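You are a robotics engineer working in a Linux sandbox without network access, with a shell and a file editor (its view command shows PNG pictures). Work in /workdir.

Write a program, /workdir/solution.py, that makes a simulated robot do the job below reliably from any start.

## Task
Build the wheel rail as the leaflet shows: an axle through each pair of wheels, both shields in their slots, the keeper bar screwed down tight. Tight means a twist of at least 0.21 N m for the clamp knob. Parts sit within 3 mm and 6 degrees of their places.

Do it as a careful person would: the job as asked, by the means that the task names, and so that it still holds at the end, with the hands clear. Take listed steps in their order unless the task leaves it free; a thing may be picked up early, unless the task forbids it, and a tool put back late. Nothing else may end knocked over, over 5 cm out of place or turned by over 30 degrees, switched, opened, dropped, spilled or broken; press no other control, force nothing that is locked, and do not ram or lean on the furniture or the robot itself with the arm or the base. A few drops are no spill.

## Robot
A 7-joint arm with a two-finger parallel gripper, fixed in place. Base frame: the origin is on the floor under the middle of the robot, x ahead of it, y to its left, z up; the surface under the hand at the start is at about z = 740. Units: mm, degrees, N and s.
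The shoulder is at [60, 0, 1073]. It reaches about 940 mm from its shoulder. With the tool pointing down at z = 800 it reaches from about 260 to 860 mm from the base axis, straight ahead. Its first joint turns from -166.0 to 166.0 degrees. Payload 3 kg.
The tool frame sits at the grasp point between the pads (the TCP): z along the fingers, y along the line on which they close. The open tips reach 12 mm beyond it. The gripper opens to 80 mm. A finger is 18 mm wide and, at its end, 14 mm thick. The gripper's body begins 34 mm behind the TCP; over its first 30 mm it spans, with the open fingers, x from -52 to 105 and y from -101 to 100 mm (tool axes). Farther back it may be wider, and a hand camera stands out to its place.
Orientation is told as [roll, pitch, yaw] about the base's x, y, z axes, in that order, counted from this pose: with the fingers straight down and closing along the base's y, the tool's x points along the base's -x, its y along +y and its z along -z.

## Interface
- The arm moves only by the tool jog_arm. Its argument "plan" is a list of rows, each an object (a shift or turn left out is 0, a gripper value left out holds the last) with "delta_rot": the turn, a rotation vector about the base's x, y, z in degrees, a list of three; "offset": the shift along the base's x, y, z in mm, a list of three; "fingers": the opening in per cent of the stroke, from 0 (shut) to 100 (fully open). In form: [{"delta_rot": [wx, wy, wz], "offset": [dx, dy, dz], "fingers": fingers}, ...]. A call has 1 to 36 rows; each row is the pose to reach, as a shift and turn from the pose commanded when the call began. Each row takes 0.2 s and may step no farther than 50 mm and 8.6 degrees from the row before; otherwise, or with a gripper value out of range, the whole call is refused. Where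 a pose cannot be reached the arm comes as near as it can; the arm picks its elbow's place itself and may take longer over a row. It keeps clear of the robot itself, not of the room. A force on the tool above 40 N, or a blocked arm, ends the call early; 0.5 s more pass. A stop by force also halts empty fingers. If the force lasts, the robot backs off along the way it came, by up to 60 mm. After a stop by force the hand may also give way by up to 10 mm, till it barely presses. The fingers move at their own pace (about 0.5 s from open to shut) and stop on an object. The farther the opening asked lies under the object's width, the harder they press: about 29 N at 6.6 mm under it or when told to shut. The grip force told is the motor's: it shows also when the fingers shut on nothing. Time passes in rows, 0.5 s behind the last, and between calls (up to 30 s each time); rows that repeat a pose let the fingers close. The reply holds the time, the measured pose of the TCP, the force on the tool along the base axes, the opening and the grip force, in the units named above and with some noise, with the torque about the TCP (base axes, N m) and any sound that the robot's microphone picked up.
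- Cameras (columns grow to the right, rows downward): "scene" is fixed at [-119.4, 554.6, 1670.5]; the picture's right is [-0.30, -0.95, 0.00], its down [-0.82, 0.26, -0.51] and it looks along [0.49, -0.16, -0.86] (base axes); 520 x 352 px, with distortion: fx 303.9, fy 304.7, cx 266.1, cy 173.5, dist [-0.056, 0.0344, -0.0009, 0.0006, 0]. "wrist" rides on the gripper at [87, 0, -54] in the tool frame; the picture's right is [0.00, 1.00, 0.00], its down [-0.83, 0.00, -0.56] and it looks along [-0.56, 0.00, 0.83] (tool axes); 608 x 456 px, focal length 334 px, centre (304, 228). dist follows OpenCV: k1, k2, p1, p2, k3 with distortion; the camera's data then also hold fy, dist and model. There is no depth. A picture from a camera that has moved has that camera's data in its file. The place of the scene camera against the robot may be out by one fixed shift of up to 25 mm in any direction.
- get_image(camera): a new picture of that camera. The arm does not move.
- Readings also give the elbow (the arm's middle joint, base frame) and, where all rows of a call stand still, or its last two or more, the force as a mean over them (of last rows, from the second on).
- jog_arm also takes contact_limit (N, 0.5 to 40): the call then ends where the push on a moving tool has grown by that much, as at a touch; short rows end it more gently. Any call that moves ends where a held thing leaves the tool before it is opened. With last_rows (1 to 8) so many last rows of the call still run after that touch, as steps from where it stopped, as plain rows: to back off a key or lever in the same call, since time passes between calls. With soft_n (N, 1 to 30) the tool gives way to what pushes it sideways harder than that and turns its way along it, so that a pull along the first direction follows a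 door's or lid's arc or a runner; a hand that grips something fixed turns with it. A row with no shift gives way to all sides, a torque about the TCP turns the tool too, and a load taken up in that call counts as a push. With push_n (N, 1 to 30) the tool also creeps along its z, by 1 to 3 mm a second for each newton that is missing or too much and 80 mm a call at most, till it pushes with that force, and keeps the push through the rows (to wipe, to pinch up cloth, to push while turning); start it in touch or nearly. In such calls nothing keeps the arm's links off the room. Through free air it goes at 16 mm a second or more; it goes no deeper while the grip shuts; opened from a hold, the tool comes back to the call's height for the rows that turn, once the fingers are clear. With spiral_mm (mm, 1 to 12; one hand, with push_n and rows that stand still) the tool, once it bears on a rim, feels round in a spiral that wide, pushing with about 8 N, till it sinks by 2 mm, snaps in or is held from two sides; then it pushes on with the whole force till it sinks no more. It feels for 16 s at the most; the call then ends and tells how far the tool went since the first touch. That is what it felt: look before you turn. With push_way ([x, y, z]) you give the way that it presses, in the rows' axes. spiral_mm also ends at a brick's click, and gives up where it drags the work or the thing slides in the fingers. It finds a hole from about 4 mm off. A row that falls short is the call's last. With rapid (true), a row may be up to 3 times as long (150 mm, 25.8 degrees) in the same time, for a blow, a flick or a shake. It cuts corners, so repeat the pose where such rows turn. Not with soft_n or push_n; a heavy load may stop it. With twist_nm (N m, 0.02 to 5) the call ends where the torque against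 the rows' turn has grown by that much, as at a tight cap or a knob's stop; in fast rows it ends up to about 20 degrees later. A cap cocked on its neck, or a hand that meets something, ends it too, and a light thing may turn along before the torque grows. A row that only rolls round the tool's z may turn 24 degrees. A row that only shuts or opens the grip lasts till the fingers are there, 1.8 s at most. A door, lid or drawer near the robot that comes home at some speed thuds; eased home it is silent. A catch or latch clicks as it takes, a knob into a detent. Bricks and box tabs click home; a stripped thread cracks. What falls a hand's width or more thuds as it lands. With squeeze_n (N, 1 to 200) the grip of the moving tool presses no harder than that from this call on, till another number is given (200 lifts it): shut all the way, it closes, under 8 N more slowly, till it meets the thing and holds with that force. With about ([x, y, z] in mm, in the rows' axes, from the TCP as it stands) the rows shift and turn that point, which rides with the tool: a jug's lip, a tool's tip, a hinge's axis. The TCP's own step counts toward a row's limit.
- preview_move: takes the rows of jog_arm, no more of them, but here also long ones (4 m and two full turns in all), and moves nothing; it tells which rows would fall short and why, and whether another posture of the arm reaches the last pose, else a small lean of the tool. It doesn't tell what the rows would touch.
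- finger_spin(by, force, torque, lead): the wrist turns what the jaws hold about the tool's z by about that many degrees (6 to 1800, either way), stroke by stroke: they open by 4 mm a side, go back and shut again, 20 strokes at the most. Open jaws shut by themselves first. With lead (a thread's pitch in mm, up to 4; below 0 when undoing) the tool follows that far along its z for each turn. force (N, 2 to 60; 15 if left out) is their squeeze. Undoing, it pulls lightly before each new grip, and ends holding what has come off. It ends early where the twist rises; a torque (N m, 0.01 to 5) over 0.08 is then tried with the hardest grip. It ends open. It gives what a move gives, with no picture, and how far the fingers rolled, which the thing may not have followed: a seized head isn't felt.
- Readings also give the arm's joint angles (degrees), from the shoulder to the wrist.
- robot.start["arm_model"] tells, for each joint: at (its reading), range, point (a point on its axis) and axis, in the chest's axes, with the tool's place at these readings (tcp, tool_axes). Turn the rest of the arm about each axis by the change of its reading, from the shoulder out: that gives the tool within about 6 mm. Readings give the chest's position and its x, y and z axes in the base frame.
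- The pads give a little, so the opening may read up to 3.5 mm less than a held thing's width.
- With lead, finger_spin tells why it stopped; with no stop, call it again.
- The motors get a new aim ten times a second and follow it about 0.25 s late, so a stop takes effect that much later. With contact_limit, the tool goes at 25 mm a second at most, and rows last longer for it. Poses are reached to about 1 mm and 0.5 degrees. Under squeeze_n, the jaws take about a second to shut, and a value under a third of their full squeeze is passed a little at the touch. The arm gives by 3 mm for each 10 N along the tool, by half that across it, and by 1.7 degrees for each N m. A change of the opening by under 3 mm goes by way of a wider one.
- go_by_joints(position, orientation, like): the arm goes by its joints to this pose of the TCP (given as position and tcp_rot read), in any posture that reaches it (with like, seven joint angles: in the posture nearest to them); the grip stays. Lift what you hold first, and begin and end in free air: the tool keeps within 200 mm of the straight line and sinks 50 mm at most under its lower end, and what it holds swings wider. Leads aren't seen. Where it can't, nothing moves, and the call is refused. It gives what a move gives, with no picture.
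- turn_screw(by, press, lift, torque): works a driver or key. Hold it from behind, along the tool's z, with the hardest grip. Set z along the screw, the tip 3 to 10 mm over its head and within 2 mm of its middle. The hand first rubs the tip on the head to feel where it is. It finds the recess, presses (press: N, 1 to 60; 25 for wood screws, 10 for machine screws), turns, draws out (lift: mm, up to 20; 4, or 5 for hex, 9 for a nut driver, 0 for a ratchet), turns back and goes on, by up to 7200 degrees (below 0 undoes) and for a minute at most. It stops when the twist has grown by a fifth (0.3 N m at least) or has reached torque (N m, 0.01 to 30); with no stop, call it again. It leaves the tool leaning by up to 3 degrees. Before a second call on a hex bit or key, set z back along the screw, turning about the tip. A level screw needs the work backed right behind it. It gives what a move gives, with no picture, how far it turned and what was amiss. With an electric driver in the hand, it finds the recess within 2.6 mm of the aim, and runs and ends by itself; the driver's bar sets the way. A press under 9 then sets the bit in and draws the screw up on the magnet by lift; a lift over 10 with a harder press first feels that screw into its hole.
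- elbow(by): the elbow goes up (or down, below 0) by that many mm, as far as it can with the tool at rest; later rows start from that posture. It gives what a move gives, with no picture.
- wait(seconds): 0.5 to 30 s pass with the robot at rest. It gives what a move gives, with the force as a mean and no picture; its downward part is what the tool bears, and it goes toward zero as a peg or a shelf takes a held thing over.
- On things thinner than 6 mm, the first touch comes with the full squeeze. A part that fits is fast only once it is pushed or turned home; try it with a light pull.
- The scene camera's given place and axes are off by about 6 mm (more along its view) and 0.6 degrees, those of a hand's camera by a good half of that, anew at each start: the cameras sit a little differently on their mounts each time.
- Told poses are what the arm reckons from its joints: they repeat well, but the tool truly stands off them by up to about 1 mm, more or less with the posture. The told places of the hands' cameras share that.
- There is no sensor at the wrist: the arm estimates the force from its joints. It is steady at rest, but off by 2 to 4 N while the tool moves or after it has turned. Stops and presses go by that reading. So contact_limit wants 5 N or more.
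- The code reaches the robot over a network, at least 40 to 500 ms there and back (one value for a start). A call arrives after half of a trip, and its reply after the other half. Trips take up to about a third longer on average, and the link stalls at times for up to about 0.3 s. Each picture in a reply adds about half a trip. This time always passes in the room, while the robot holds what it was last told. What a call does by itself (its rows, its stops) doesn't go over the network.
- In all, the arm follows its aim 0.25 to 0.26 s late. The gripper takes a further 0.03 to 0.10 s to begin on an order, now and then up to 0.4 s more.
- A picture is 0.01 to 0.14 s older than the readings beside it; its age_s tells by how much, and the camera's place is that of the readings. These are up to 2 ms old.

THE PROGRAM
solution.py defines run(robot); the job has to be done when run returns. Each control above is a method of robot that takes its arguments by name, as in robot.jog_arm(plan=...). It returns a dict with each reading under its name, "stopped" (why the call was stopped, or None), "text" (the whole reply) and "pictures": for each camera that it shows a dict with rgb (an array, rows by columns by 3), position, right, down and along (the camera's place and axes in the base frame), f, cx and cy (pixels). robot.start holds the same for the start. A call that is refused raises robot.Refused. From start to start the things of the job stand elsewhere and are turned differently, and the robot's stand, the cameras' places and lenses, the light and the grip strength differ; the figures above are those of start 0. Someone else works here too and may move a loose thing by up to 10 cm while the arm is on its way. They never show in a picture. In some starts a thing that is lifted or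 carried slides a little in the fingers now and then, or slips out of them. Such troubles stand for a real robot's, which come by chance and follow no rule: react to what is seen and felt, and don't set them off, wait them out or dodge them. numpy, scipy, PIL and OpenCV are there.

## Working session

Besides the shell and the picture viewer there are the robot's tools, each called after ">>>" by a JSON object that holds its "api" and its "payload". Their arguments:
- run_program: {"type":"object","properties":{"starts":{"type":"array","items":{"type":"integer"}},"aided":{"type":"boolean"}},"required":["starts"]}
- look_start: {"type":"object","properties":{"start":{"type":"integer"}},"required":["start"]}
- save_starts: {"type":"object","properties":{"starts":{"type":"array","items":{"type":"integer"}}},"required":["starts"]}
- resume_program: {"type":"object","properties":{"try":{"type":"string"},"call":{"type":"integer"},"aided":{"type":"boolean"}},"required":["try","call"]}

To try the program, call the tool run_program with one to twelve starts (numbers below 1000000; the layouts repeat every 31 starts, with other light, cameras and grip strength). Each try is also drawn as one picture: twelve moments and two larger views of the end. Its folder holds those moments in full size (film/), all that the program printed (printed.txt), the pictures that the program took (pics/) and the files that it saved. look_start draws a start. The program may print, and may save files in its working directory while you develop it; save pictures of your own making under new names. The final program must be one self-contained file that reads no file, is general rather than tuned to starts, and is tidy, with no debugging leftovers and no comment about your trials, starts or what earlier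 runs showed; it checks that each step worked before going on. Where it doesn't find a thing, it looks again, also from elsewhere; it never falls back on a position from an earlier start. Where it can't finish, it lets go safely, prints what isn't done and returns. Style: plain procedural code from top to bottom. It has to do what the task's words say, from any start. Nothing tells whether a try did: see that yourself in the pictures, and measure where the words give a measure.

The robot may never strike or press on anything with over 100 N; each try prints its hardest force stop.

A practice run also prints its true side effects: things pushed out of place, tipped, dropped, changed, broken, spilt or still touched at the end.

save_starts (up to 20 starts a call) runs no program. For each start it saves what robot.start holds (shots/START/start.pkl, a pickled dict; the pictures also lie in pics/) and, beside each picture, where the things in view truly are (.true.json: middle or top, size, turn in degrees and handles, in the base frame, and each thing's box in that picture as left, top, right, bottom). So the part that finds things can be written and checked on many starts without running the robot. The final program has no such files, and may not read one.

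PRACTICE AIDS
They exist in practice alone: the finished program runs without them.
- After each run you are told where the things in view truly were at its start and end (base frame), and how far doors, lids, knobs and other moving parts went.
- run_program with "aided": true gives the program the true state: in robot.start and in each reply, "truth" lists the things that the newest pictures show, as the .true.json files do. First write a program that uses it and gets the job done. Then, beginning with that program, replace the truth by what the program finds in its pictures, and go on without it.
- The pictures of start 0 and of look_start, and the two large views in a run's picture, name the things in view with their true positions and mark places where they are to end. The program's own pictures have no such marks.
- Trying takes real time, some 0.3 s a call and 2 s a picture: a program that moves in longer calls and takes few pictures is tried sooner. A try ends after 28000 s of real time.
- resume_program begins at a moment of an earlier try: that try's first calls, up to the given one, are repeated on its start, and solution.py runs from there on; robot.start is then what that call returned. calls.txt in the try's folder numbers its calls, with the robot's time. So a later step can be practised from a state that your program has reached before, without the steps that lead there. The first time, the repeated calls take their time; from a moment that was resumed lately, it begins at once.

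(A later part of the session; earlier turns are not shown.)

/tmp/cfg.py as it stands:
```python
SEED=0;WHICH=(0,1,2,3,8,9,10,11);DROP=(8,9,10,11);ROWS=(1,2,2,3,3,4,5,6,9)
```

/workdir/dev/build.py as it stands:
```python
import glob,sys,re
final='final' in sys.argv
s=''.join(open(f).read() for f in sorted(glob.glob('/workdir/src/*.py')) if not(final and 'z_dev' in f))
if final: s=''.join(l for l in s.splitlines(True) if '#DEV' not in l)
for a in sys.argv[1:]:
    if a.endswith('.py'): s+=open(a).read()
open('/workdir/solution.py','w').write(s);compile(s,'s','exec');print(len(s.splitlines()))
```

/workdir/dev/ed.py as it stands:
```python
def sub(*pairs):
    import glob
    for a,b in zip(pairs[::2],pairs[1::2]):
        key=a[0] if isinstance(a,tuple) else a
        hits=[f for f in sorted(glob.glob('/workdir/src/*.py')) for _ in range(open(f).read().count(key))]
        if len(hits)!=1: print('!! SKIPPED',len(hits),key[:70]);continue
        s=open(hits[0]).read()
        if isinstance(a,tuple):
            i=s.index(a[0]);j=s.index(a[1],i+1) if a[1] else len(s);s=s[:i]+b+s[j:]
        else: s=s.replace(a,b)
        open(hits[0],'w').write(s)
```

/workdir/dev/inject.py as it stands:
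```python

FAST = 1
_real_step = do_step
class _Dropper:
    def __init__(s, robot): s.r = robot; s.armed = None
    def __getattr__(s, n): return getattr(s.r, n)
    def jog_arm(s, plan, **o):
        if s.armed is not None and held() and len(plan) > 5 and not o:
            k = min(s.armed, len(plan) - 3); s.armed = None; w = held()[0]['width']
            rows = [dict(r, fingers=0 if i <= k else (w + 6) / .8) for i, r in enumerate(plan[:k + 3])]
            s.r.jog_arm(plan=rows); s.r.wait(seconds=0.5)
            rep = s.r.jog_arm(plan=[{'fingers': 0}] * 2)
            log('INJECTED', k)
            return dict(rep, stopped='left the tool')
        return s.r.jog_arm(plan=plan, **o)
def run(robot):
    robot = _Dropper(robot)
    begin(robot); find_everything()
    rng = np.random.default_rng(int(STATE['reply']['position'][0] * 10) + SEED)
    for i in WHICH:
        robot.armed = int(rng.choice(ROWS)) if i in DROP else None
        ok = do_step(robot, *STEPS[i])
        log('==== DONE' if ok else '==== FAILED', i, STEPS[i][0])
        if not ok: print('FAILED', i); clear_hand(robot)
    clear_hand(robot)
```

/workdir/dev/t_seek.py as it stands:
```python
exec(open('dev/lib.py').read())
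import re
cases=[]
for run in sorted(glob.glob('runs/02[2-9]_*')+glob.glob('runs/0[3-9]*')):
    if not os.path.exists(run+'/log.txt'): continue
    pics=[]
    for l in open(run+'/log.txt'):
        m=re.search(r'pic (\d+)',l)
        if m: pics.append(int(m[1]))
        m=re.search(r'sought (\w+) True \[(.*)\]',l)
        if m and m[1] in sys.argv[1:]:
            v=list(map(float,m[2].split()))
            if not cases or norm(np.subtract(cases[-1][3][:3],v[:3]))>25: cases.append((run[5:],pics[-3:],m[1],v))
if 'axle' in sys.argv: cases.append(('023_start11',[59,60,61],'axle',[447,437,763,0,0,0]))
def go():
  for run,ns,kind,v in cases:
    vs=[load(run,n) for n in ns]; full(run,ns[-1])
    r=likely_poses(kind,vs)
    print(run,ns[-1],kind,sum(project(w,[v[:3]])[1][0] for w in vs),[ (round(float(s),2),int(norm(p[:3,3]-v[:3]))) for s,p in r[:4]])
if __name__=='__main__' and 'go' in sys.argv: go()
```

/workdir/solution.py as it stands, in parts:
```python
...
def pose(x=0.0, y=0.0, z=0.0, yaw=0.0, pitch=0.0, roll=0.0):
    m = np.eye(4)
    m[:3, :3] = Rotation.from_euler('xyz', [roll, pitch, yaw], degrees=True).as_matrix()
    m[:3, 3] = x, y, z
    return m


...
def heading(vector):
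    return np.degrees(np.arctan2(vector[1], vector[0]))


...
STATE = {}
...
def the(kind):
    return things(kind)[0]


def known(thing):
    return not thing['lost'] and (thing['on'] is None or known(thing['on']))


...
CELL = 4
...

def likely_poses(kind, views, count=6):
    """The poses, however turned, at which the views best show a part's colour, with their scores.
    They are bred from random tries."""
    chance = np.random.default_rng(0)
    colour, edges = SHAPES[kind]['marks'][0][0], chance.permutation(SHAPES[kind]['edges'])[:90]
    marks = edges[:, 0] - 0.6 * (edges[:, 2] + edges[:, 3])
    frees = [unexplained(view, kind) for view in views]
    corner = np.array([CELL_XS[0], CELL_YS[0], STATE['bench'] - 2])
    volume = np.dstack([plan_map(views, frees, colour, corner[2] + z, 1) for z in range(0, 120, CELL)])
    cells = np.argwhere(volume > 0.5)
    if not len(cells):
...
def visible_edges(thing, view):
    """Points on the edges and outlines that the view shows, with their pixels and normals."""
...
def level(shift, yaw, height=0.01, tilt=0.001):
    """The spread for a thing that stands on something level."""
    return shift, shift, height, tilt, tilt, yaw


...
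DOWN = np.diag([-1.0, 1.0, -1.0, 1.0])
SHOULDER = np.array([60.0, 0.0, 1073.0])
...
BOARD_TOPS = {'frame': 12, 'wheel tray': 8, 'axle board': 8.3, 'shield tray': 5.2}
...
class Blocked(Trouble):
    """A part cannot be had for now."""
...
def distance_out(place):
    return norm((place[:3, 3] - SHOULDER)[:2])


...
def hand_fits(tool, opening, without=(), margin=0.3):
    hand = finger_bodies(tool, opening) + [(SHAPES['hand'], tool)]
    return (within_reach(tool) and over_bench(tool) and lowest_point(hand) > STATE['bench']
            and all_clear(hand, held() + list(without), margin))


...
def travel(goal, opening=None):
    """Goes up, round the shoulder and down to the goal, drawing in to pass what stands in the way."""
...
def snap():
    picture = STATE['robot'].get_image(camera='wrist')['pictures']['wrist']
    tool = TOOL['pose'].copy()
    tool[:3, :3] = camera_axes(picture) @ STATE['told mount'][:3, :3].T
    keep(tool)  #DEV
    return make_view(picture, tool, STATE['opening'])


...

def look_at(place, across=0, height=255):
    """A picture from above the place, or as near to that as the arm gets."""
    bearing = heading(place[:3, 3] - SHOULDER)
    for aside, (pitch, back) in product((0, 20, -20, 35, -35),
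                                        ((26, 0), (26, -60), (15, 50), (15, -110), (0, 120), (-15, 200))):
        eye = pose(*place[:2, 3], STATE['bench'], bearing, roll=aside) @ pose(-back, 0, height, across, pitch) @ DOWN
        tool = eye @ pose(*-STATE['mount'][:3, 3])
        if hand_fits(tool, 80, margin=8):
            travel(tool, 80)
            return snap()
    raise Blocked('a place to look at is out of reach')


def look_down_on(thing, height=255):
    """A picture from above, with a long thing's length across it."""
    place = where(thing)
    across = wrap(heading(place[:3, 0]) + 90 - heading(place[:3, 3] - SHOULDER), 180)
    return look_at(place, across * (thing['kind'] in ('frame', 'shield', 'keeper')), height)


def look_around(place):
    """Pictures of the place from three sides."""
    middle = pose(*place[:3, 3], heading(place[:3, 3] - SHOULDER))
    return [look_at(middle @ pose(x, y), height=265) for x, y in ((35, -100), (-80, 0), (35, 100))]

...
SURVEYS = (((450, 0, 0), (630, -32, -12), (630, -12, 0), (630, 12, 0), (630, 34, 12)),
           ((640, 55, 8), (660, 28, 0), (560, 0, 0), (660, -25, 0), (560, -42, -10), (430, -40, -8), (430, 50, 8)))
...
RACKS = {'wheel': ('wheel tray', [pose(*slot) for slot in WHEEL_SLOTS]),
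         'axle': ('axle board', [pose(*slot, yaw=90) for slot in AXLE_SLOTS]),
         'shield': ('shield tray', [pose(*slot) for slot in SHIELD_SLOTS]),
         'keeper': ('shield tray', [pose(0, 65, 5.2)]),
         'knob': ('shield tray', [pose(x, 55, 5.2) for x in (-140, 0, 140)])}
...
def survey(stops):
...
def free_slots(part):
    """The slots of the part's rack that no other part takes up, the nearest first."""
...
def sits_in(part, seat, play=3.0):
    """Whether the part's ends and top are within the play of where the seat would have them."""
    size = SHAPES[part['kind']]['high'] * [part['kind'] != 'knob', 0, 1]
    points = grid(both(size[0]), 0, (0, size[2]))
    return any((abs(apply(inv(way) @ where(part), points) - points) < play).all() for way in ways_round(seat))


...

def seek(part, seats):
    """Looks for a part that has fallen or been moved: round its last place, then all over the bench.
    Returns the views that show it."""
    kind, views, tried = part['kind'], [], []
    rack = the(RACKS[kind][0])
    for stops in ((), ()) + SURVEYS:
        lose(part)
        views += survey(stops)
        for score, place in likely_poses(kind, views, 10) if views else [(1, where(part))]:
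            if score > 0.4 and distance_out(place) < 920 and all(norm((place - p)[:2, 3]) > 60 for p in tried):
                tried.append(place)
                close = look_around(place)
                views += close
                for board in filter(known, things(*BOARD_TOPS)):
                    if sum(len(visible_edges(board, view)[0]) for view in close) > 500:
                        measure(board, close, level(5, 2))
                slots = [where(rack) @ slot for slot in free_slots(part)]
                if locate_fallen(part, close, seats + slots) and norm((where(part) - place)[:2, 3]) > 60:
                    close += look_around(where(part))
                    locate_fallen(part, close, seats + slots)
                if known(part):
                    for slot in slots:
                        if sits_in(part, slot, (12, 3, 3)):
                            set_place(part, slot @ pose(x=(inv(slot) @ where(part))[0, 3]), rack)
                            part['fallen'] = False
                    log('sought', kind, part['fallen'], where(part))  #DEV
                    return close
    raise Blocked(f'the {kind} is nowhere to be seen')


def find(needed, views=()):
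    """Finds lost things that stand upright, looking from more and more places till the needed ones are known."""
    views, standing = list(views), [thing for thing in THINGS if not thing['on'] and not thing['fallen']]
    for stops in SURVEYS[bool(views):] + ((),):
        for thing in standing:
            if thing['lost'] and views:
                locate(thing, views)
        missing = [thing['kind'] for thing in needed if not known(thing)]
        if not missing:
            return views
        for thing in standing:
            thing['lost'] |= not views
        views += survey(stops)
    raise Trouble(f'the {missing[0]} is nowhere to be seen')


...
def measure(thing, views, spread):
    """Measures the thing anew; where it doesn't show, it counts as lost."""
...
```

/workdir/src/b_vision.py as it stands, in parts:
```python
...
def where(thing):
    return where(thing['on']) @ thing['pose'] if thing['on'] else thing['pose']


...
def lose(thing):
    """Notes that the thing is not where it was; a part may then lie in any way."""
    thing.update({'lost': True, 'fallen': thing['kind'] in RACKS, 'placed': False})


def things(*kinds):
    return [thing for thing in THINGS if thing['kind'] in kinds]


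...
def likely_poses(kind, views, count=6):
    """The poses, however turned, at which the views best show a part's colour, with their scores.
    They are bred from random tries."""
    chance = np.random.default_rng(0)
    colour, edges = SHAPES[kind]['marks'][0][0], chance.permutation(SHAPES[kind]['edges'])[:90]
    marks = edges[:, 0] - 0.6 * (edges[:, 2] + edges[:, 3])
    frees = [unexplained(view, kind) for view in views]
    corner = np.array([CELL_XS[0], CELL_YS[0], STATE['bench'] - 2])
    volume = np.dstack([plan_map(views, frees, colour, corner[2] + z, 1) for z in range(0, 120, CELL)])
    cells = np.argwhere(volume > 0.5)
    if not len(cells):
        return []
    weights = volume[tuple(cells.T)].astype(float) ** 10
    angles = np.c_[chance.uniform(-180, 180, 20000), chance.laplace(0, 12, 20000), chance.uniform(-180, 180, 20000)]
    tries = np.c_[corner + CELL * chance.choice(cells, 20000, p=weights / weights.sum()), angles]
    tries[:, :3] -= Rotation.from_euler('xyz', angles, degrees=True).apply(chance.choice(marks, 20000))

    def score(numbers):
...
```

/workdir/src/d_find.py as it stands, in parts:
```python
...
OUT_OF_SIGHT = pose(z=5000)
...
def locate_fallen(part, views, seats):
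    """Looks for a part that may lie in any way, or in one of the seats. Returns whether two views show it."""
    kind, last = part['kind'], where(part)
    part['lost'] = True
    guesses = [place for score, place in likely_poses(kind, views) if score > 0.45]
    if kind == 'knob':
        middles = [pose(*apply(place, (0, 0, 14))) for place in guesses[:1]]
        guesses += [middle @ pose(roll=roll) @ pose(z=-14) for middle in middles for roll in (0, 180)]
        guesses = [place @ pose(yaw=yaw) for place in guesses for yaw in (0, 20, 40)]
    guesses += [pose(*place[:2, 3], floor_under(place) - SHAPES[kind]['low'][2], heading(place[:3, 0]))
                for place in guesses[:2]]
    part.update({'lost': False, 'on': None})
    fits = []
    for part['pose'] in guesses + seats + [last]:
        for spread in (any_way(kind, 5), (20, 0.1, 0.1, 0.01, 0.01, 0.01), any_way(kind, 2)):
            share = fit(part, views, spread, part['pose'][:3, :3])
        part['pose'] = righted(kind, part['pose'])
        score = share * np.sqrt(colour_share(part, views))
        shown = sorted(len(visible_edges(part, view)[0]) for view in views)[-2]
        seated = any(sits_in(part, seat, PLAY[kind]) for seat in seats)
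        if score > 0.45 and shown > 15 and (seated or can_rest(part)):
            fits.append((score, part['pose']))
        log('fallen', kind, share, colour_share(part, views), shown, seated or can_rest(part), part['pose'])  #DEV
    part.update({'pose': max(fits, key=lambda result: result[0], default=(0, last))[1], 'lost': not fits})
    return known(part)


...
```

View /workdir/view/a.png

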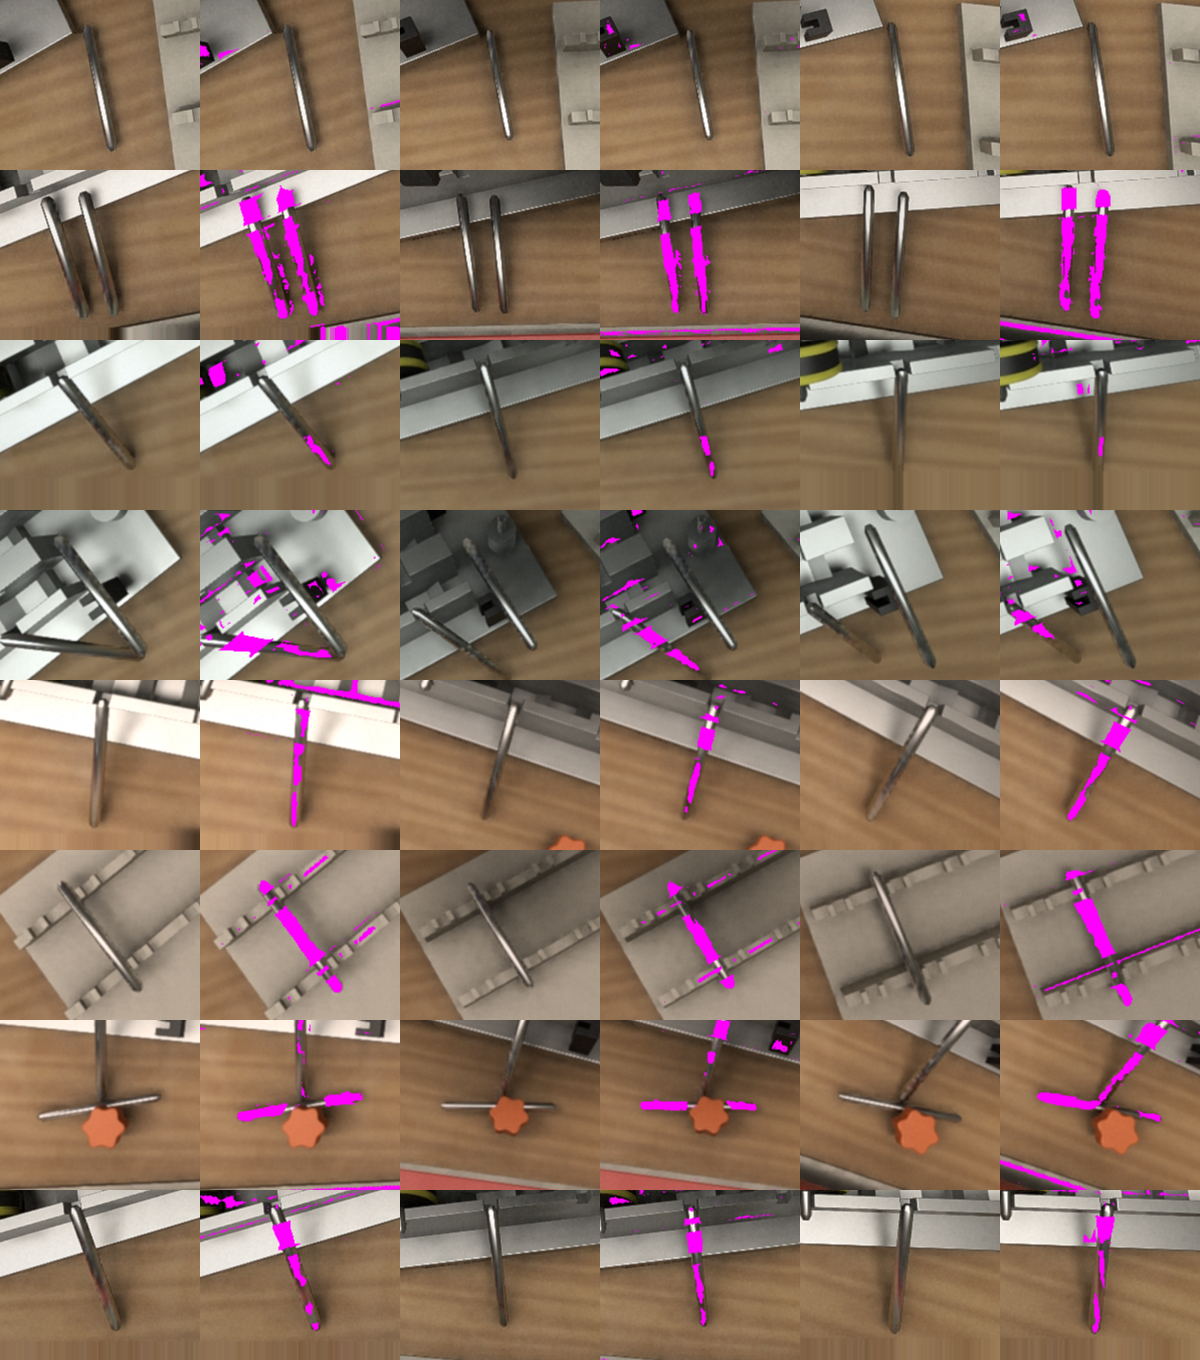

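```bash
cd /workdir; python - <<'E'
s=open('dev/t_seek.py').read()
s=s.replace("    r=likely_poses(kind,vs)\n","""    part=min([t for t in things(kind) if not t['placed']],key=lambda t:(not t['lost'] and not t['fallen'],norm(where(t)[:3,3]-v[:3])));lose(part);part['on']=None;part['pose']=OUT_OF_SIGHT
    r=likely_poses(kind,vs)
    global log
    log=lambda *a:0
    ok=locate_fallen(part,vs,[]); print(ok and int(norm(where(part)[:3,3]-v[:3])),end=' ')
""")
open('dev/t_seek.py','w').write(s)
exec(open('dev/ed.py').read())
sub("np.argwhere(volume > 0.5)","np.argwhere(volume > 0.4)","likely_poses(kind, views) if score > 0.45]","likely_poses(kind, views) if score > 0.35]")
E
python dev/t_seek.py axle go; sed -i 's/marks = edges\[:, 0\] - 0.6 \*/marks = edges[:, 0] - (1.3 if kind == '"'axle'"' else 0.6) */' src/b_vision.py; python dev/t_seek.py axle go
```

```text
0 023_start11 42 axle 3 [(0.7, 2), (0.67, 3), (0.65, 4), (0.64, 4)]
0 023_start11 81 axle 3 [(0.63, 0), (0.62, 1), (0.59, 7), (0.59, 24)]
0 023_start22 61 axle 3 [(0.48, 0), (0.47, 37), (0.46, 15), (0.45, 2)]
0 023_start22 142 axle 3 [(0.65, 3), (0.64, 3), (0.63, 20), (0.63, 25)]
0 023_start24 122 axle 3 [(0.49, 161), (0.49, 184), (0.48, 1), (0.47, 129)]
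0 023_start24 131 axle 3 [(0.59, 1), (0.58, 2), (0.56, 11), (0.55, 19)]
False 023_start24 144 axle 3 [(0.55, 3), (0.54, 4), (0.5, 3), (0.5, 4)]
False 023_start11 61 axle 3 [(0.5, 46), (0.49, 55), (0.48, 41), (0.47, 44)]
0 023_start11 42 axle 3 [(0.76, 1), (0.73, 5), (0.69, 9), (0.67, 6)]
0 023_start11 81 axle 3 [(0.69, 2), (0.65, 23), (0.64, 4), (0.63, 17)]
0 023_start22 61 axle 3 [(0.53, 1), (0.53, 7), (0.52, 15), (0.51, 29)]
0 023_start22 142 axle 3 [(0.68, 3), (0.67, 4), (0.67, 26), (0.65, 36)]
0 023_start24 122 axle 3 [(0.57, 158), (0.57, 162), (0.54, 1), (0.53, 154)]
0 023_start24 131 axle 3 [(0.64, 2), (0.63, 2), (0.58, 13), (0.58, 12)]
False 023_start24 144 axle 3 [(0.61, 4), (0.6, 1), (0.56, 33), (0.55, 11)]
4 023_start11 61 axle 3 [(0.53, 48), (0.51, 43), (0.51, 47), (0.5, 40)]
```

```bash
cd /workdir; cat > /tmp/e.py <<'E'
exec(open('dev/ed.py').read())
sub(("def seek(part, seats):","def find(needed"),'''def seek_near(part, place, seats):
    """Looks round the place for a lost part. Returns the views."""
    rack = the(RACKS[part['kind']][0])
    views = look_around(place)
    for board in filter(known, things(*BOARD_TOPS)):
        if sum(len(visible_edges(board, view)[0]) for view in views) > 500:
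            measure(board, views, level(5, 2))
    slots = free_slots(part)
    seats = seats + [where(rack) @ slot for slot in slots]
    if len(views) > 1 and locate_fallen(part, views, seats) and norm((where(part) - place)[:2, 3]) > 60:
        views += look_around(where(part))
        locate_fallen(part, views, seats)
    for slot in slots:
        if known(part) and sits_in(part, where(rack) @ slot, (12, 3, 3)):
            along = (inv(where(rack) @ slot) @ where(part))[0, 3]
            part.update({'on': rack, 'pose': slot @ pose(x=along), 'fallen': False})
    return views


def seek(part, seats):
    """Looks for a part that has fallen or been moved: round its last place, then all over the bench.
    Returns the views that show it."""
    kind, views, tried = part['kind'], [], []
    lose(part)
    for stops in ((), (), SURVEYS[0], (), (), SURVEYS[1], (), (), ()):
        views += survey(stops)
        for score, place in likely_poses(kind, views, tried) if views else [(1, where(part))]:
            if score > 0.25 and distance_out(place) < 920:
                tried.append(place)
                close = seek_near(part, place, seats)
                if known(part):
                    log('sought', kind, part['fallen'], where(part))  #DEV
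                    return close
                views += close
                break
    raise Blocked(f'the {kind} is nowhere to be seen')


''',
"def likely_poses(kind, views, count=6):","def likely_poses(kind, views, avoid=(), count=8):",
'''    They are bred from random tries."""''','''    They are bred from random tries, away from the places to avoid."""''',
"""    cells = np.argwhere(volume > 0.4)
""","""    cells = np.argwhere(volume > 0.4)
    for place in avoid:
        cells = cells[norm((corner + CELL * cells - place[:3, 3])[:, :2], axis=1) > 70]
""",
('def look_at(place','def look_down_on'),'''def viewpoint(place, across, height):
    """The tool's pose for a picture from above the place, or as near to that as the arm gets; else None."""
    bearing = heading(place[:3, 3] - SHOULDER)
    for aside, (pitch, back) in product((0, 20, -20, 35, -35),
                                        ((26, 0), (26, -60), (15, 50), (15, -110), (0, 120), (-15, 200))):
        eye = pose(*place[:2, 3], STATE['bench'], bearing, roll=aside) @ pose(-back, 0, height, across, pitch) @ DOWN
        tool = eye @ pose(*-STATE['mount'][:3, 3])
        if hand_fits(tool, 80, margin=8):
            return tool
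    return None


def look_from(tool):
    if tool is None:
        raise Blocked('a place to look at is out of reach')
    travel(tool, 80)
    return snap()


''',
"    return look_at(place, across * (thing['kind'] in ('frame', 'shield', 'keeper')), height)","    return look_from(viewpoint(place, across * (thing['kind'] in ('frame', 'shield', 'keeper')), height))",
"    return [look_at(middle @ pose(x, y), height=265) for x, y in ((35, -100), (-80, 0), (35, 100))]",
"""    tools = [viewpoint(middle @ pose(x, y), 0, 265) for x, y in ((35, -100), (-80, 0), (35, 100))]
    return [look_from(tool) for tool in tools if tool is not None]""")
E
python /tmp/e.py; grep -n "look_at" src/*.py; echo "SEED=0;WHICH=range(12,17);DROP=range(12,17);ROWS=(0,1,2,3,4,6,9)" > /tmp/cfg.py; python dev/build.py dev/inject.py /tmp/cfg.py; python -m pyflakes solution.py 2>&1 | head
```

```text
1697
python3.13: No module named pyflakes
```

>>> {"api": "run_program", "payload": {"starts": [2,11,12,14,17,18]}}

```text
start 2: the program ran to its end; ended at 361 s after 209 calls; force stops 0; side effects: none; picture: runs/024_start2/film.png
truly, at the start (base frame, mm): wheel rail frame middle [524.0, 416.0, 764.0], turned 140.0 degrees; rail wheel middle [120.0, 554.0, 779.0], turned -45.0 degrees; rail wheel middle [182.0, 492.0, 779.0], turned -45.0 degrees; rail wheel middle [164.0, 598.0, 779.0], turned -45.0 degrees; rail wheel middle [226.0, 536.0, 779.0], turned -45.0 degrees; rail wheel middle [207.0, 642.0, 779.0], turned -45.0 degrees; rail wheel middle [270.0, 580.0, 779.0], turned -45.0 degrees; rail wheel middle [251.0, 686.0, 779.0], turned -45.0 degrees; rail wheel middle [313.0, 624.0, 779.0], turned -45.0 degrees; steel axle middle [762.0, 260.0, 766.0], turned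 -58.0 degrees; steel axle middle [785.0, 223.0, 766.0], turned -58.0 degrees; steel axle middle [809.0, 186.0, 766.0], turned -58.0 degrees; steel axle middle [832.0, 148.0, 766.0], turned -58.0 degrees; side shield middle [329.0, 270.0, 768.0], turned -42.0 degrees; side shield middle [357.0, 301.0, 768.0], turned -42.0 degrees; keeper bar middle [386.0, 334.0, 764.0], turned -42.0 degrees
truly, at the end (base frame, mm): wheel rail frame middle [525.0, 416.0, 764.0], turned 141.0 degrees; rail wheel middle [120.0, 554.0, 779.0], turned -45.0 degrees; rail wheel middle [182.0, 492.0, 779.0], turned -45.0 degrees; rail wheel middle [164.0, 598.0, 779.0], turned -45.0 degrees; rail wheel middle [226.0, 536.0, 779.0], turned -45.0 degrees; rail wheel middle [207.0, 642.0, 779.0], turned -45.0 degrees; rail wheel middle [270.0, 580.0, 779.0], turned -45.0 degrees; rail wheel middle [251.0, 686.0, 779.0], turned -45.0 degrees; rail wheel middle [313.0, 624.0, 779.0], turned -45.0 degrees; steel axle middle [762.0, 260.0, 766.0], turned -58.0 degrees; steel axle middle [785.0, 223.0, 766.0], turned -58.0 degrees; steel axle middle [809.0, 186.0, 766.0], turned -58.0 degrees; steel axle middle [832.0, 148.0, 766.0], turned -58.0 degrees; side shield middle [425.0, 359.0, 742.0], turned -40.0 degrees; side shield middle [558.0, 454.0, 775.0], turned -39.0 degrees; keeper bar middle [525.0, 416.0, 787.0], turned -40.0 degrees
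Trouble: the shield has slipped out of the fingers.
Trouble: the hand cannot get at the shield.
Trouble: the hand cannot get at the shield.
FAILED 13
Trouble: the keeper has slipped out of the fingers.
Trouble: the knob has slipped out of the fingers.
Trouble: the knob has slipped out of the fingers.

start 11: the program ran to its end; ended at 304 s after 171 calls; force stops 0; side effects: none; picture: runs/024_start11/film.png
truly, at the start (base frame, mm): wheel rail frame middle [463.0, 520.0, 764.0], turned -34.0 degrees; rail wheel middle [76.0, 634.0, 779.0], turned -40.0 degrees; rail wheel middle [143.0, 577.0, 779.0], turned -40.0 degrees; rail wheel middle [116.0, 681.0, 779.0], turned -40.0 degrees; rail wheel middle [183.0, 624.0, 779.0], turned -40.0 degrees; rail wheel middle [156.0, 729.0, 779.0], turned -40.0 degrees; rail wheel middle [223.0, 672.0, 779.0], turned -40.0 degrees; rail wheel middle [196.0, 776.0, 779.0], turned -40.0 degrees; rail wheel middle [263.0, 719.0, 779.0], turned -40.0 degrees; steel axle middle [605.0, 267.0, 766.0], turned -54.0 degrees; steel axle middle [630.0, 231.0, 766.0], turned -54.0 degrees; steel axle middle [656.0, 195.0, 766.0], turned -54.0 degrees; steel axle middle [681.0, 159.0, 766.0], turned -54.0 degrees; side shield middle [291.0, 357.0, 768.0], turned -46.0 degrees; side shield middle [321.0, 386.0, 768.0], turned -46.0 degrees; keeper bar middle [352.0, 417.0, 764.0], turned -46.0 degrees
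truly, at the end (base frame, mm): wheel rail frame middle [463.0, 520.0, 764.0], turned -34.0 degrees; rail wheel middle [76.0, 634.0, 779.0], turned -40.0 degrees; rail wheel middle [143.0, 577.0, 779.0], turned -40.0 degrees; rail wheel middle [116.0, 681.0, 779.0], turned -40.0 degrees; rail wheel middle [183.0, 624.0, 779.0], turned -40.0 degrees; rail wheel middle [156.0, 729.0, 779.0], turned -40.0 degrees; rail wheel middle [223.0, 672.0, 779.0], turned -40.0 degrees; rail wheel middle [196.0, 776.0, 779.0], turned -40.0 degrees; rail wheel middle [263.0, 719.0, 779.0], turned -40.0 degrees; steel axle middle [605.0, 267.0, 766.0], turned -54.0 degrees; steel axle middle [630.0, 231.0, 766.0], turned -54.0 degrees; steel axle middle [656.0, 195.0, 766.0], turned -54.0 degrees; steel axle middle [681.0, 159.0, 766.0], turned -54.0 degrees; side shield middle [339.0, 408.0, 767.0], turned -46.0 degrees; side shield middle [491.0, 562.0, 775.0], turned -34.0 degrees; keeper bar middle [352.0, 417.0, 764.0], turned -46.0 degrees
Trouble: the shield has slipped out of the fingers.
Trouble: the hand cannot get at the shield.
Trouble: the hand cannot get at the shield.
FAILED 13
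Trouble: the hand cannot get at the keeper.
FAILED 14
Trouble: the knob has slipped out of the fingers.
Trouble: the fingers did not get the knob.
Trouble: the knob has slipped out of the fingers.

start 12: the program ran to its end; ended at 435 s after 261 calls; force stops 0; side effects: none; picture: runs/024_start12/film.png
truly, at the start (base frame, mm): wheel rail frame middle [544.0, 505.0, 764.0], turned -49.0 degrees; rail wheel middle [130.0, 591.0, 779.0], turned -21.0 degrees; rail wheel middle [212.0, 560.0, 779.0], turned -21.0 degrees; rail wheel middle [152.0, 649.0, 779.0], turned -21.0 degrees; rail wheel middle [234.0, 618.0, 779.0], turned -21.0 degrees; rail wheel middle [174.0, 707.0, 779.0], turned -21.0 degrees; rail wheel middle [256.0, 676.0, 779.0], turned -21.0 degrees; rail wheel middle [196.0, 765.0, 779.0], turned -21.0 degrees; rail wheel middle [279.0, 734.0, 779.0], turned -21.0 degrees; steel axle middle [698.0, 257.0, 766.0], turned -44.0 degrees; steel axle middle [730.0, 227.0, 766.0], turned -44.0 degrees; steel axle middle [762.0, 196.0, 766.0], turned -44.0 degrees; steel axle middle [793.0, 166.0, 766.0], turned -44.0 degrees; side shield middle [358.0, 287.0, 768.0], turned -45.0 degrees; side shield middle [387.0, 317.0, 768.0], turned -45.0 degrees; keeper bar middle [443.0, 430.0, 759.0], turned -47.0 degrees
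truly, at the end (base frame, mm): wheel rail frame middle [544.0, 506.0, 764.0], turned -49.0 degrees; rail wheel middle [234.0, 618.0, 779.0], turned -21.0 degrees; rail wheel middle [174.0, 707.0, 779.0], turned -21.0 degrees; rail wheel middle [256.0, 676.0, 779.0], turned -21.0 degrees; rail wheel middle [196.0, 765.0, 779.0], turned -21.0 degrees; rail wheel middle [279.0, 734.0, 779.0], turned -21.0 degrees; steel axle middle [698.0, 257.0, 766.0], turned -44.0 degrees; steel axle middle [730.0, 227.0, 766.0], turned -44.0 degrees; steel axle middle [762.0, 196.0, 766.0], turned -44.0 degrees; steel axle middle [793.0, 166.0, 766.0], turned -44.0 degrees; side shield middle [490.0, 433.0, 742.0], turned -48.0 degrees; side shield middle [583.0, 538.0, 775.0], turned -49.0 degrees; keeper bar middle [456.0, 436.0, 752.0], turned -49.0 degrees; clamp knob middle [428.0, 640.0, 790.0], turned 41.0 degrees; clamp knob middle [661.0, 371.0, 790.0], turned -79.0 degrees; axle board middle [711.0, 175.0, 753.0], turned -44.0 degrees
Trouble: the shield has slipped out of the fingers.
Trouble: the hand cannot get at the shield.
Trouble: the hand cannot get at the shield.
FAILED 13
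Trouble: the keeper has slipped out of the fingers.
Trouble: the hand cannot get at the keeper.
FAILED 14
Trouble: the knob has slipped out of the fingers.
Trouble: the knob has slipped out of the fingers.
Trouble: a move fell short (out of reach).
Trouble: a move fell short (out of reach).
Trouble: a move fell short (out of reach).
Trouble: a move fell short (out of reach).
Trouble: the fingers did not get the knob.

start 14: the program ran to its end; ended at 328 s after 190 calls; force stops 0; side effects: none; picture: runs/024_start14/film.png
truly, at the start (base frame, mm): wheel rail frame middle [503.0, 434.0, 764.0], turned 132.0 degrees; rail wheel middle [119.0, 582.0, 779.0], turned -52.0 degrees; rail wheel middle [173.0, 512.0, 779.0], turned -52.0 degrees; rail wheel middle [168.0, 620.0, 779.0], turned -52.0 degrees; rail wheel middle [222.0, 551.0, 779.0], turned -52.0 degrees; rail wheel middle [216.0, 658.0, 779.0], turned -52.0 degrees; rail wheel middle [271.0, 589.0, 779.0], turned -52.0 degrees; rail wheel middle [265.0, 697.0, 779.0], turned -52.0 degrees; rail wheel middle [319.0, 627.0, 779.0], turned -52.0 degrees; steel axle middle [706.0, 259.0, 766.0], turned -47.0 degrees; steel axle middle [736.0, 227.0, 766.0], turned -47.0 degrees; steel axle middle [766.0, 194.0, 766.0], turned -47.0 degrees; steel axle middle [796.0, 162.0, 766.0], turned -47.0 degrees; side shield middle [370.0, 277.0, 768.0], turned -47.0 degrees; side shield middle [401.0, 306.0, 768.0], turned -47.0 degrees; keeper bar middle [433.0, 336.0, 764.0], turned -47.0 degrees
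truly, at the end (base frame, mm): wheel rail frame middle [504.0, 435.0, 764.0], turned 132.0 degrees; rail wheel middle [119.0, 582.0, 779.0], turned -52.0 degrees; rail wheel middle [173.0, 512.0, 779.0], turned -52.0 degrees; rail wheel middle [168.0, 620.0, 779.0], turned -52.0 degrees; rail wheel middle [222.0, 551.0, 779.0], turned -52.0 degrees; rail wheel middle [216.0, 658.0, 779.0], turned -52.0 degrees; rail wheel middle [271.0, 589.0, 779.0], turned -52.0 degrees; rail wheel middle [265.0, 697.0, 779.0], turned -52.0 degrees; rail wheel middle [319.0, 627.0, 779.0], turned -52.0 degrees; steel axle middle [706.0, 259.0, 766.0], turned -47.0 degrees; steel axle middle [736.0, 227.0, 766.0], turned -47.0 degrees; steel axle middle [766.0, 194.0, 766.0], turned -47.0 degrees; steel axle middle [796.0, 162.0, 766.0], turned -47.0 degrees; side shield middle [566.0, 493.0, 742.0], turned -48.0 degrees; side shield middle [541.0, 468.0, 775.0], turned -48.0 degrees; keeper bar middle [503.0, 435.0, 787.0], turned -48.0 degrees
Trouble: the shield has slipped out of the fingers.
Trouble: the hand cannot get at the shield.
Trouble: the hand cannot get at the shield.
FAILED 13
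Trouble: the keeper has slipped out of the fingers.
Trouble: the knob has slipped out of the fingers.
Trouble: the knob has slipped out of the fingers.
Trouble: the knob does not go onto its stud.
Trouble: a move fell short (out of reach).

start 17: the program ran to its end; ended at 553 s after 331 calls; force stops 0; side effects: side shield on the floor; picture: runs/024_start17/film.png
truly, at the start (base frame, mm): wheel rail frame middle [484.0, 479.0, 764.0], turned -59.0 degrees; rail wheel middle [100.0, 604.0, 779.0], turned -28.0 degrees; rail wheel middle [178.0, 562.0, 779.0], turned -28.0 degrees; rail wheel middle [207.0, 616.0, 779.0], turned -28.0 degrees; rail wheel middle [159.0, 713.0, 779.0], turned -28.0 degrees; rail wheel middle [237.0, 671.0, 779.0], turned -28.0 degrees; rail wheel middle [189.0, 767.0, 779.0], turned -28.0 degrees; rail wheel middle [266.0, 725.0, 779.0], turned -28.0 degrees; steel axle middle [790.0, 271.0, 766.0], turned -79.0 degrees; steel axle middle [799.0, 228.0, 766.0], turned -79.0 degrees; steel axle middle [807.0, 185.0, 766.0], turned -79.0 degrees; steel axle middle [815.0, 142.0, 766.0], turned -79.0 degrees; side shield middle [324.0, 302.0, 768.0], turned -47.0 degrees; side shield middle [354.0, 330.0, 768.0], turned -47.0 degrees; keeper bar middle [387.0, 360.0, 764.0], turned -47.0 degrees; clamp knob middle [643.0, 36.0, 751.0], turned 98.0 degrees
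truly, at the end (base frame, mm): wheel rail frame middle [484.0, 479.0, 764.0], turned -59.0 degrees; rail wheel middle [100.0, 604.0, 779.0], turned -28.0 degrees; rail wheel middle [178.0, 562.0, 779.0], turned -28.0 degrees; rail wheel middle [130.0, 658.0, 779.0], turned -28.0 degrees; rail wheel middle [207.0, 616.0, 779.0], turned -28.0 degrees; rail wheel middle [159.0, 713.0, 779.0], turned -28.0 degrees; rail wheel middle [237.0, 671.0, 779.0], turned -28.0 degrees; rail wheel middle [189.0, 767.0, 779.0], turned -28.0 degrees; steel axle middle [790.0, 271.0, 766.0], turned -79.0 degrees; steel axle middle [799.0, 228.0, 766.0], turned -79.0 degrees; steel axle middle [807.0, 185.0, 766.0], turned -79.0 degrees; steel axle middle [815.0, 142.0, 766.0], turned -79.0 degrees; side shield middle [80.0, 325.0, 2.0], turned -114.0 degrees; side shield middle [527.0, 505.0, 775.0], turned -59.0 degrees; keeper bar middle [499.0, 489.0, 791.0], turned -59.0 degrees; clamp knob middle [643.0, 36.0, 751.0], turned 98.0 degrees
Trouble: the shield has slipped out of the fingers.
Trouble: the shield is nowhere to be seen.
Trouble: the shield is nowhere to be seen.
FAILED 13
Trouble: the keeper has slipped out of the fingers.
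Trouble: the hand cannot get at the keeper.
FAILED 14
Trouble: the hand has no room to put the knob in.
Trouble: the hand has no room to put the knob in.
Trouble: the knob has slipped out of the fingers.
Trouble: the hand has no room to put the knob in.
Trouble: the hand has no room to put the knob in.
Trouble: the hand has no room to put the knob in.
Trouble: the hand has no room to put the knob in.
Trouble: the hand has no room to put the knob in.
Trouble: the hand has no room to put the knob in.
Trouble: the hand has no room to put the knob in.
Trouble: the hand has no room to put the knob in.
Trouble: the hand has no room to put the knob in.
FAILED 15
Trouble: the hand has no room to put the knob in.
Trouble: the hand has no room to put the knob in.
Trouble: the knob has slipped out of the fingers.
Trouble: the hand has no room to put the knob in.
Trouble: the hand has no room to put the knob in.
Trouble: the hand has no room to put the knob in.
Trouble: the hand has no room to put the knob in.
Trouble: the hand has no room to put the knob in.
Trouble: the hand has no room to put the knob in.
Trouble: the hand has no room to put the knob in.
Trouble: the hand has no room to put the knob in.
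Trouble: the hand has no room to put the knob in.
FAILED 16

start 18: the program ran to its end; ended at 1115 s after 494 calls; force stops 0; side effects: none; picture: runs/024_start18/film.png
truly, at the start (base frame, mm): wheel rail frame middle [469.0, 531.0, 764.0], turned -31.0 degrees; rail wheel middle [28.0, 710.0, 779.0], turned -67.0 degrees; rail wheel middle [63.0, 629.0, 779.0], turned -67.0 degrees; rail wheel middle [85.0, 735.0, 779.0], turned -67.0 degrees; rail wheel middle [120.0, 654.0, 779.0], turned -67.0 degrees; rail wheel middle [142.0, 759.0, 779.0], turned -67.0 degrees; rail wheel middle [177.0, 678.0, 779.0], turned -67.0 degrees; rail wheel middle [199.0, 784.0, 779.0], turned -67.0 degrees; rail wheel middle [234.0, 703.0, 779.0], turned -67.0 degrees; steel axle middle [618.0, 309.0, 766.0], turned -45.0 degrees; steel axle middle [649.0, 277.0, 766.0], turned -45.0 degrees; steel axle middle [680.0, 246.0, 766.0], turned -45.0 degrees; steel axle middle [711.0, 215.0, 766.0], turned -45.0 degrees; side shield middle [307.0, 344.0, 768.0], turned -41.0 degrees; side shield middle [334.0, 375.0, 768.0], turned -41.0 degrees; keeper bar middle [363.0, 409.0, 764.0], turned -41.0 degrees
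truly, at the end (base frame, mm): wheel rail frame middle [469.0, 531.0, 764.0], turned -31.0 degrees; rail wheel middle [28.0, 710.0, 779.0], turned -67.0 degrees; rail wheel middle [63.0, 629.0, 779.0], turned -67.0 degrees; rail wheel middle [85.0, 735.0, 779.0], turned -67.0 degrees; rail wheel middle [120.0, 654.0, 779.0], turned -67.0 degrees; rail wheel middle [142.0, 759.0, 779.0], turned -67.0 degrees; rail wheel middle [177.0, 678.0, 779.0], turned -67.0 degrees; rail wheel middle [199.0, 784.0, 779.0], turned -67.0 degrees; rail wheel middle [234.0, 703.0, 779.0], turned -67.0 degrees; steel axle middle [618.0, 309.0, 766.0], turned -45.0 degrees; steel axle middle [649.0, 277.0, 766.0], turned -45.0 degrees; steel axle middle [680.0, 246.0, 766.0], turned -45.0 degrees; steel axle middle [711.0, 215.0, 766.0], turned -45.0 degrees; side shield middle [412.0, 459.0, 763.0], turned -41.0 degrees; side shield middle [496.0, 574.0, 775.0], turned -31.0 degrees; keeper bar middle [485.0, 556.0, 797.0], turned -31.0 degrees
Trouble: the shield has slipped out of the fingers.
Trouble: the shield is nowhere to be seen.
Trouble: the shield is nowhere to be seen.
FAILED 13
Trouble: the keeper has slipped out of the fingers.
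Trouble: the hand cannot get at the keeper.
FAILED 14
Trouble: the hand has no room to put the knob in.
Trouble: the hand has no room to put the knob in.
Trouble: the knob has slipped out of the fingers.
Trouble: the fingers did not get the knob.
Trouble: the hand has no room to put the knob in.
Trouble: the hand has no room to put the knob in.
Trouble: the hand has no room to put the knob in.
Trouble: the hand has no room to put the knob in.
Trouble: the hand has no room to put the knob in.
Trouble: the hand has no room to put the knob in.
FAILED 15
Trouble: the hand has no room to put the knob in.
Trouble: the hand has no room to put the knob in.
Trouble: the knob has slipped out of the fingers.
Trouble: the hand has no room to put the knob in.
Trouble: the knob has slipped out of the fingers.
Trouble: the knob is nowhere to be seen.
Trouble: the hand has no room to put the knob in.
Trouble: the hand has no room to put the knob in.
Trouble: the hand has no room to put the knob in.
Trouble: the hand has no room to put the knob in.
Trouble: the hand has no room to put the knob in.
Trouble: the hand has no room to put the knob in.
FAILED 16
```

```bash
cd /workdir; for r in runs/0*; do [ -f $r/log.txt ] && grep -H -B2 "left the tool" $r/log.txt | sed 's/log.txt//' | awk '{print}' | cut -c1-75,150-330 ; done | head -70
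```

```text
runs/013_start9/-joint angles: [2.6, 24.2, 22.5, 130.7, -19.5, 
runs/013_start9/-43   pic 11
runs/013_start9/:45     . 6  [532.2 239.0 821.8] [0.55 0.54 -128.2] [0.08 - ['stopped in row 1: the held thing left the tool; the commanded pose is now the measured one']
runs/019_start1/-64 gripped wheel 19.70 [0.23 0.37 0.20] [564.2 94.5 800.5 
runs/019_start1/-66     . 4  [15.7 562.6 820.5] [-0.05 -0.06 -0.07] [-0.01 , -29] 
runs/019_start1/:68     . 14  [207.3 573.3 881.8] [-161.5 41.1 -0.20] [-0.2, -48] ['stopped in row 10: the held thing left the tool; the commanded pose is now the measured one']
runs/019_start6/-123 gripped wheel 19.70 [-0.08 0.07 -0.22] [689.1 77.0 800
runs/019_start6/-124     . 4  [214.7 671.9 820.7] [-0.05 0.41 0.19] [-0.04 6] 
runs/019_start6/:126     . 14  [317.6 624.9 882.0] [-198.9 169.3 0.00] [-0. -71] ['stopped in row 7: the held thing left the tool; the commanded pose is now the measured one']
--
runs/019_start6/-284 gripped axle 7.10 [0.03 -0.05 -0.02] [652.5 12.4 766.6
runs/019_start6/-285     . 4  [697.2 140.0 786.2] [-0.08 0.05 -0.32] [-0.01 
runs/019_start6/:287     . 15  [672.7 185.0 883.3] [227.1 -200.7 1.30] [0.32] ['stopped in row 7: the held thing left the tool; the commanded pose is now the measured one']
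```

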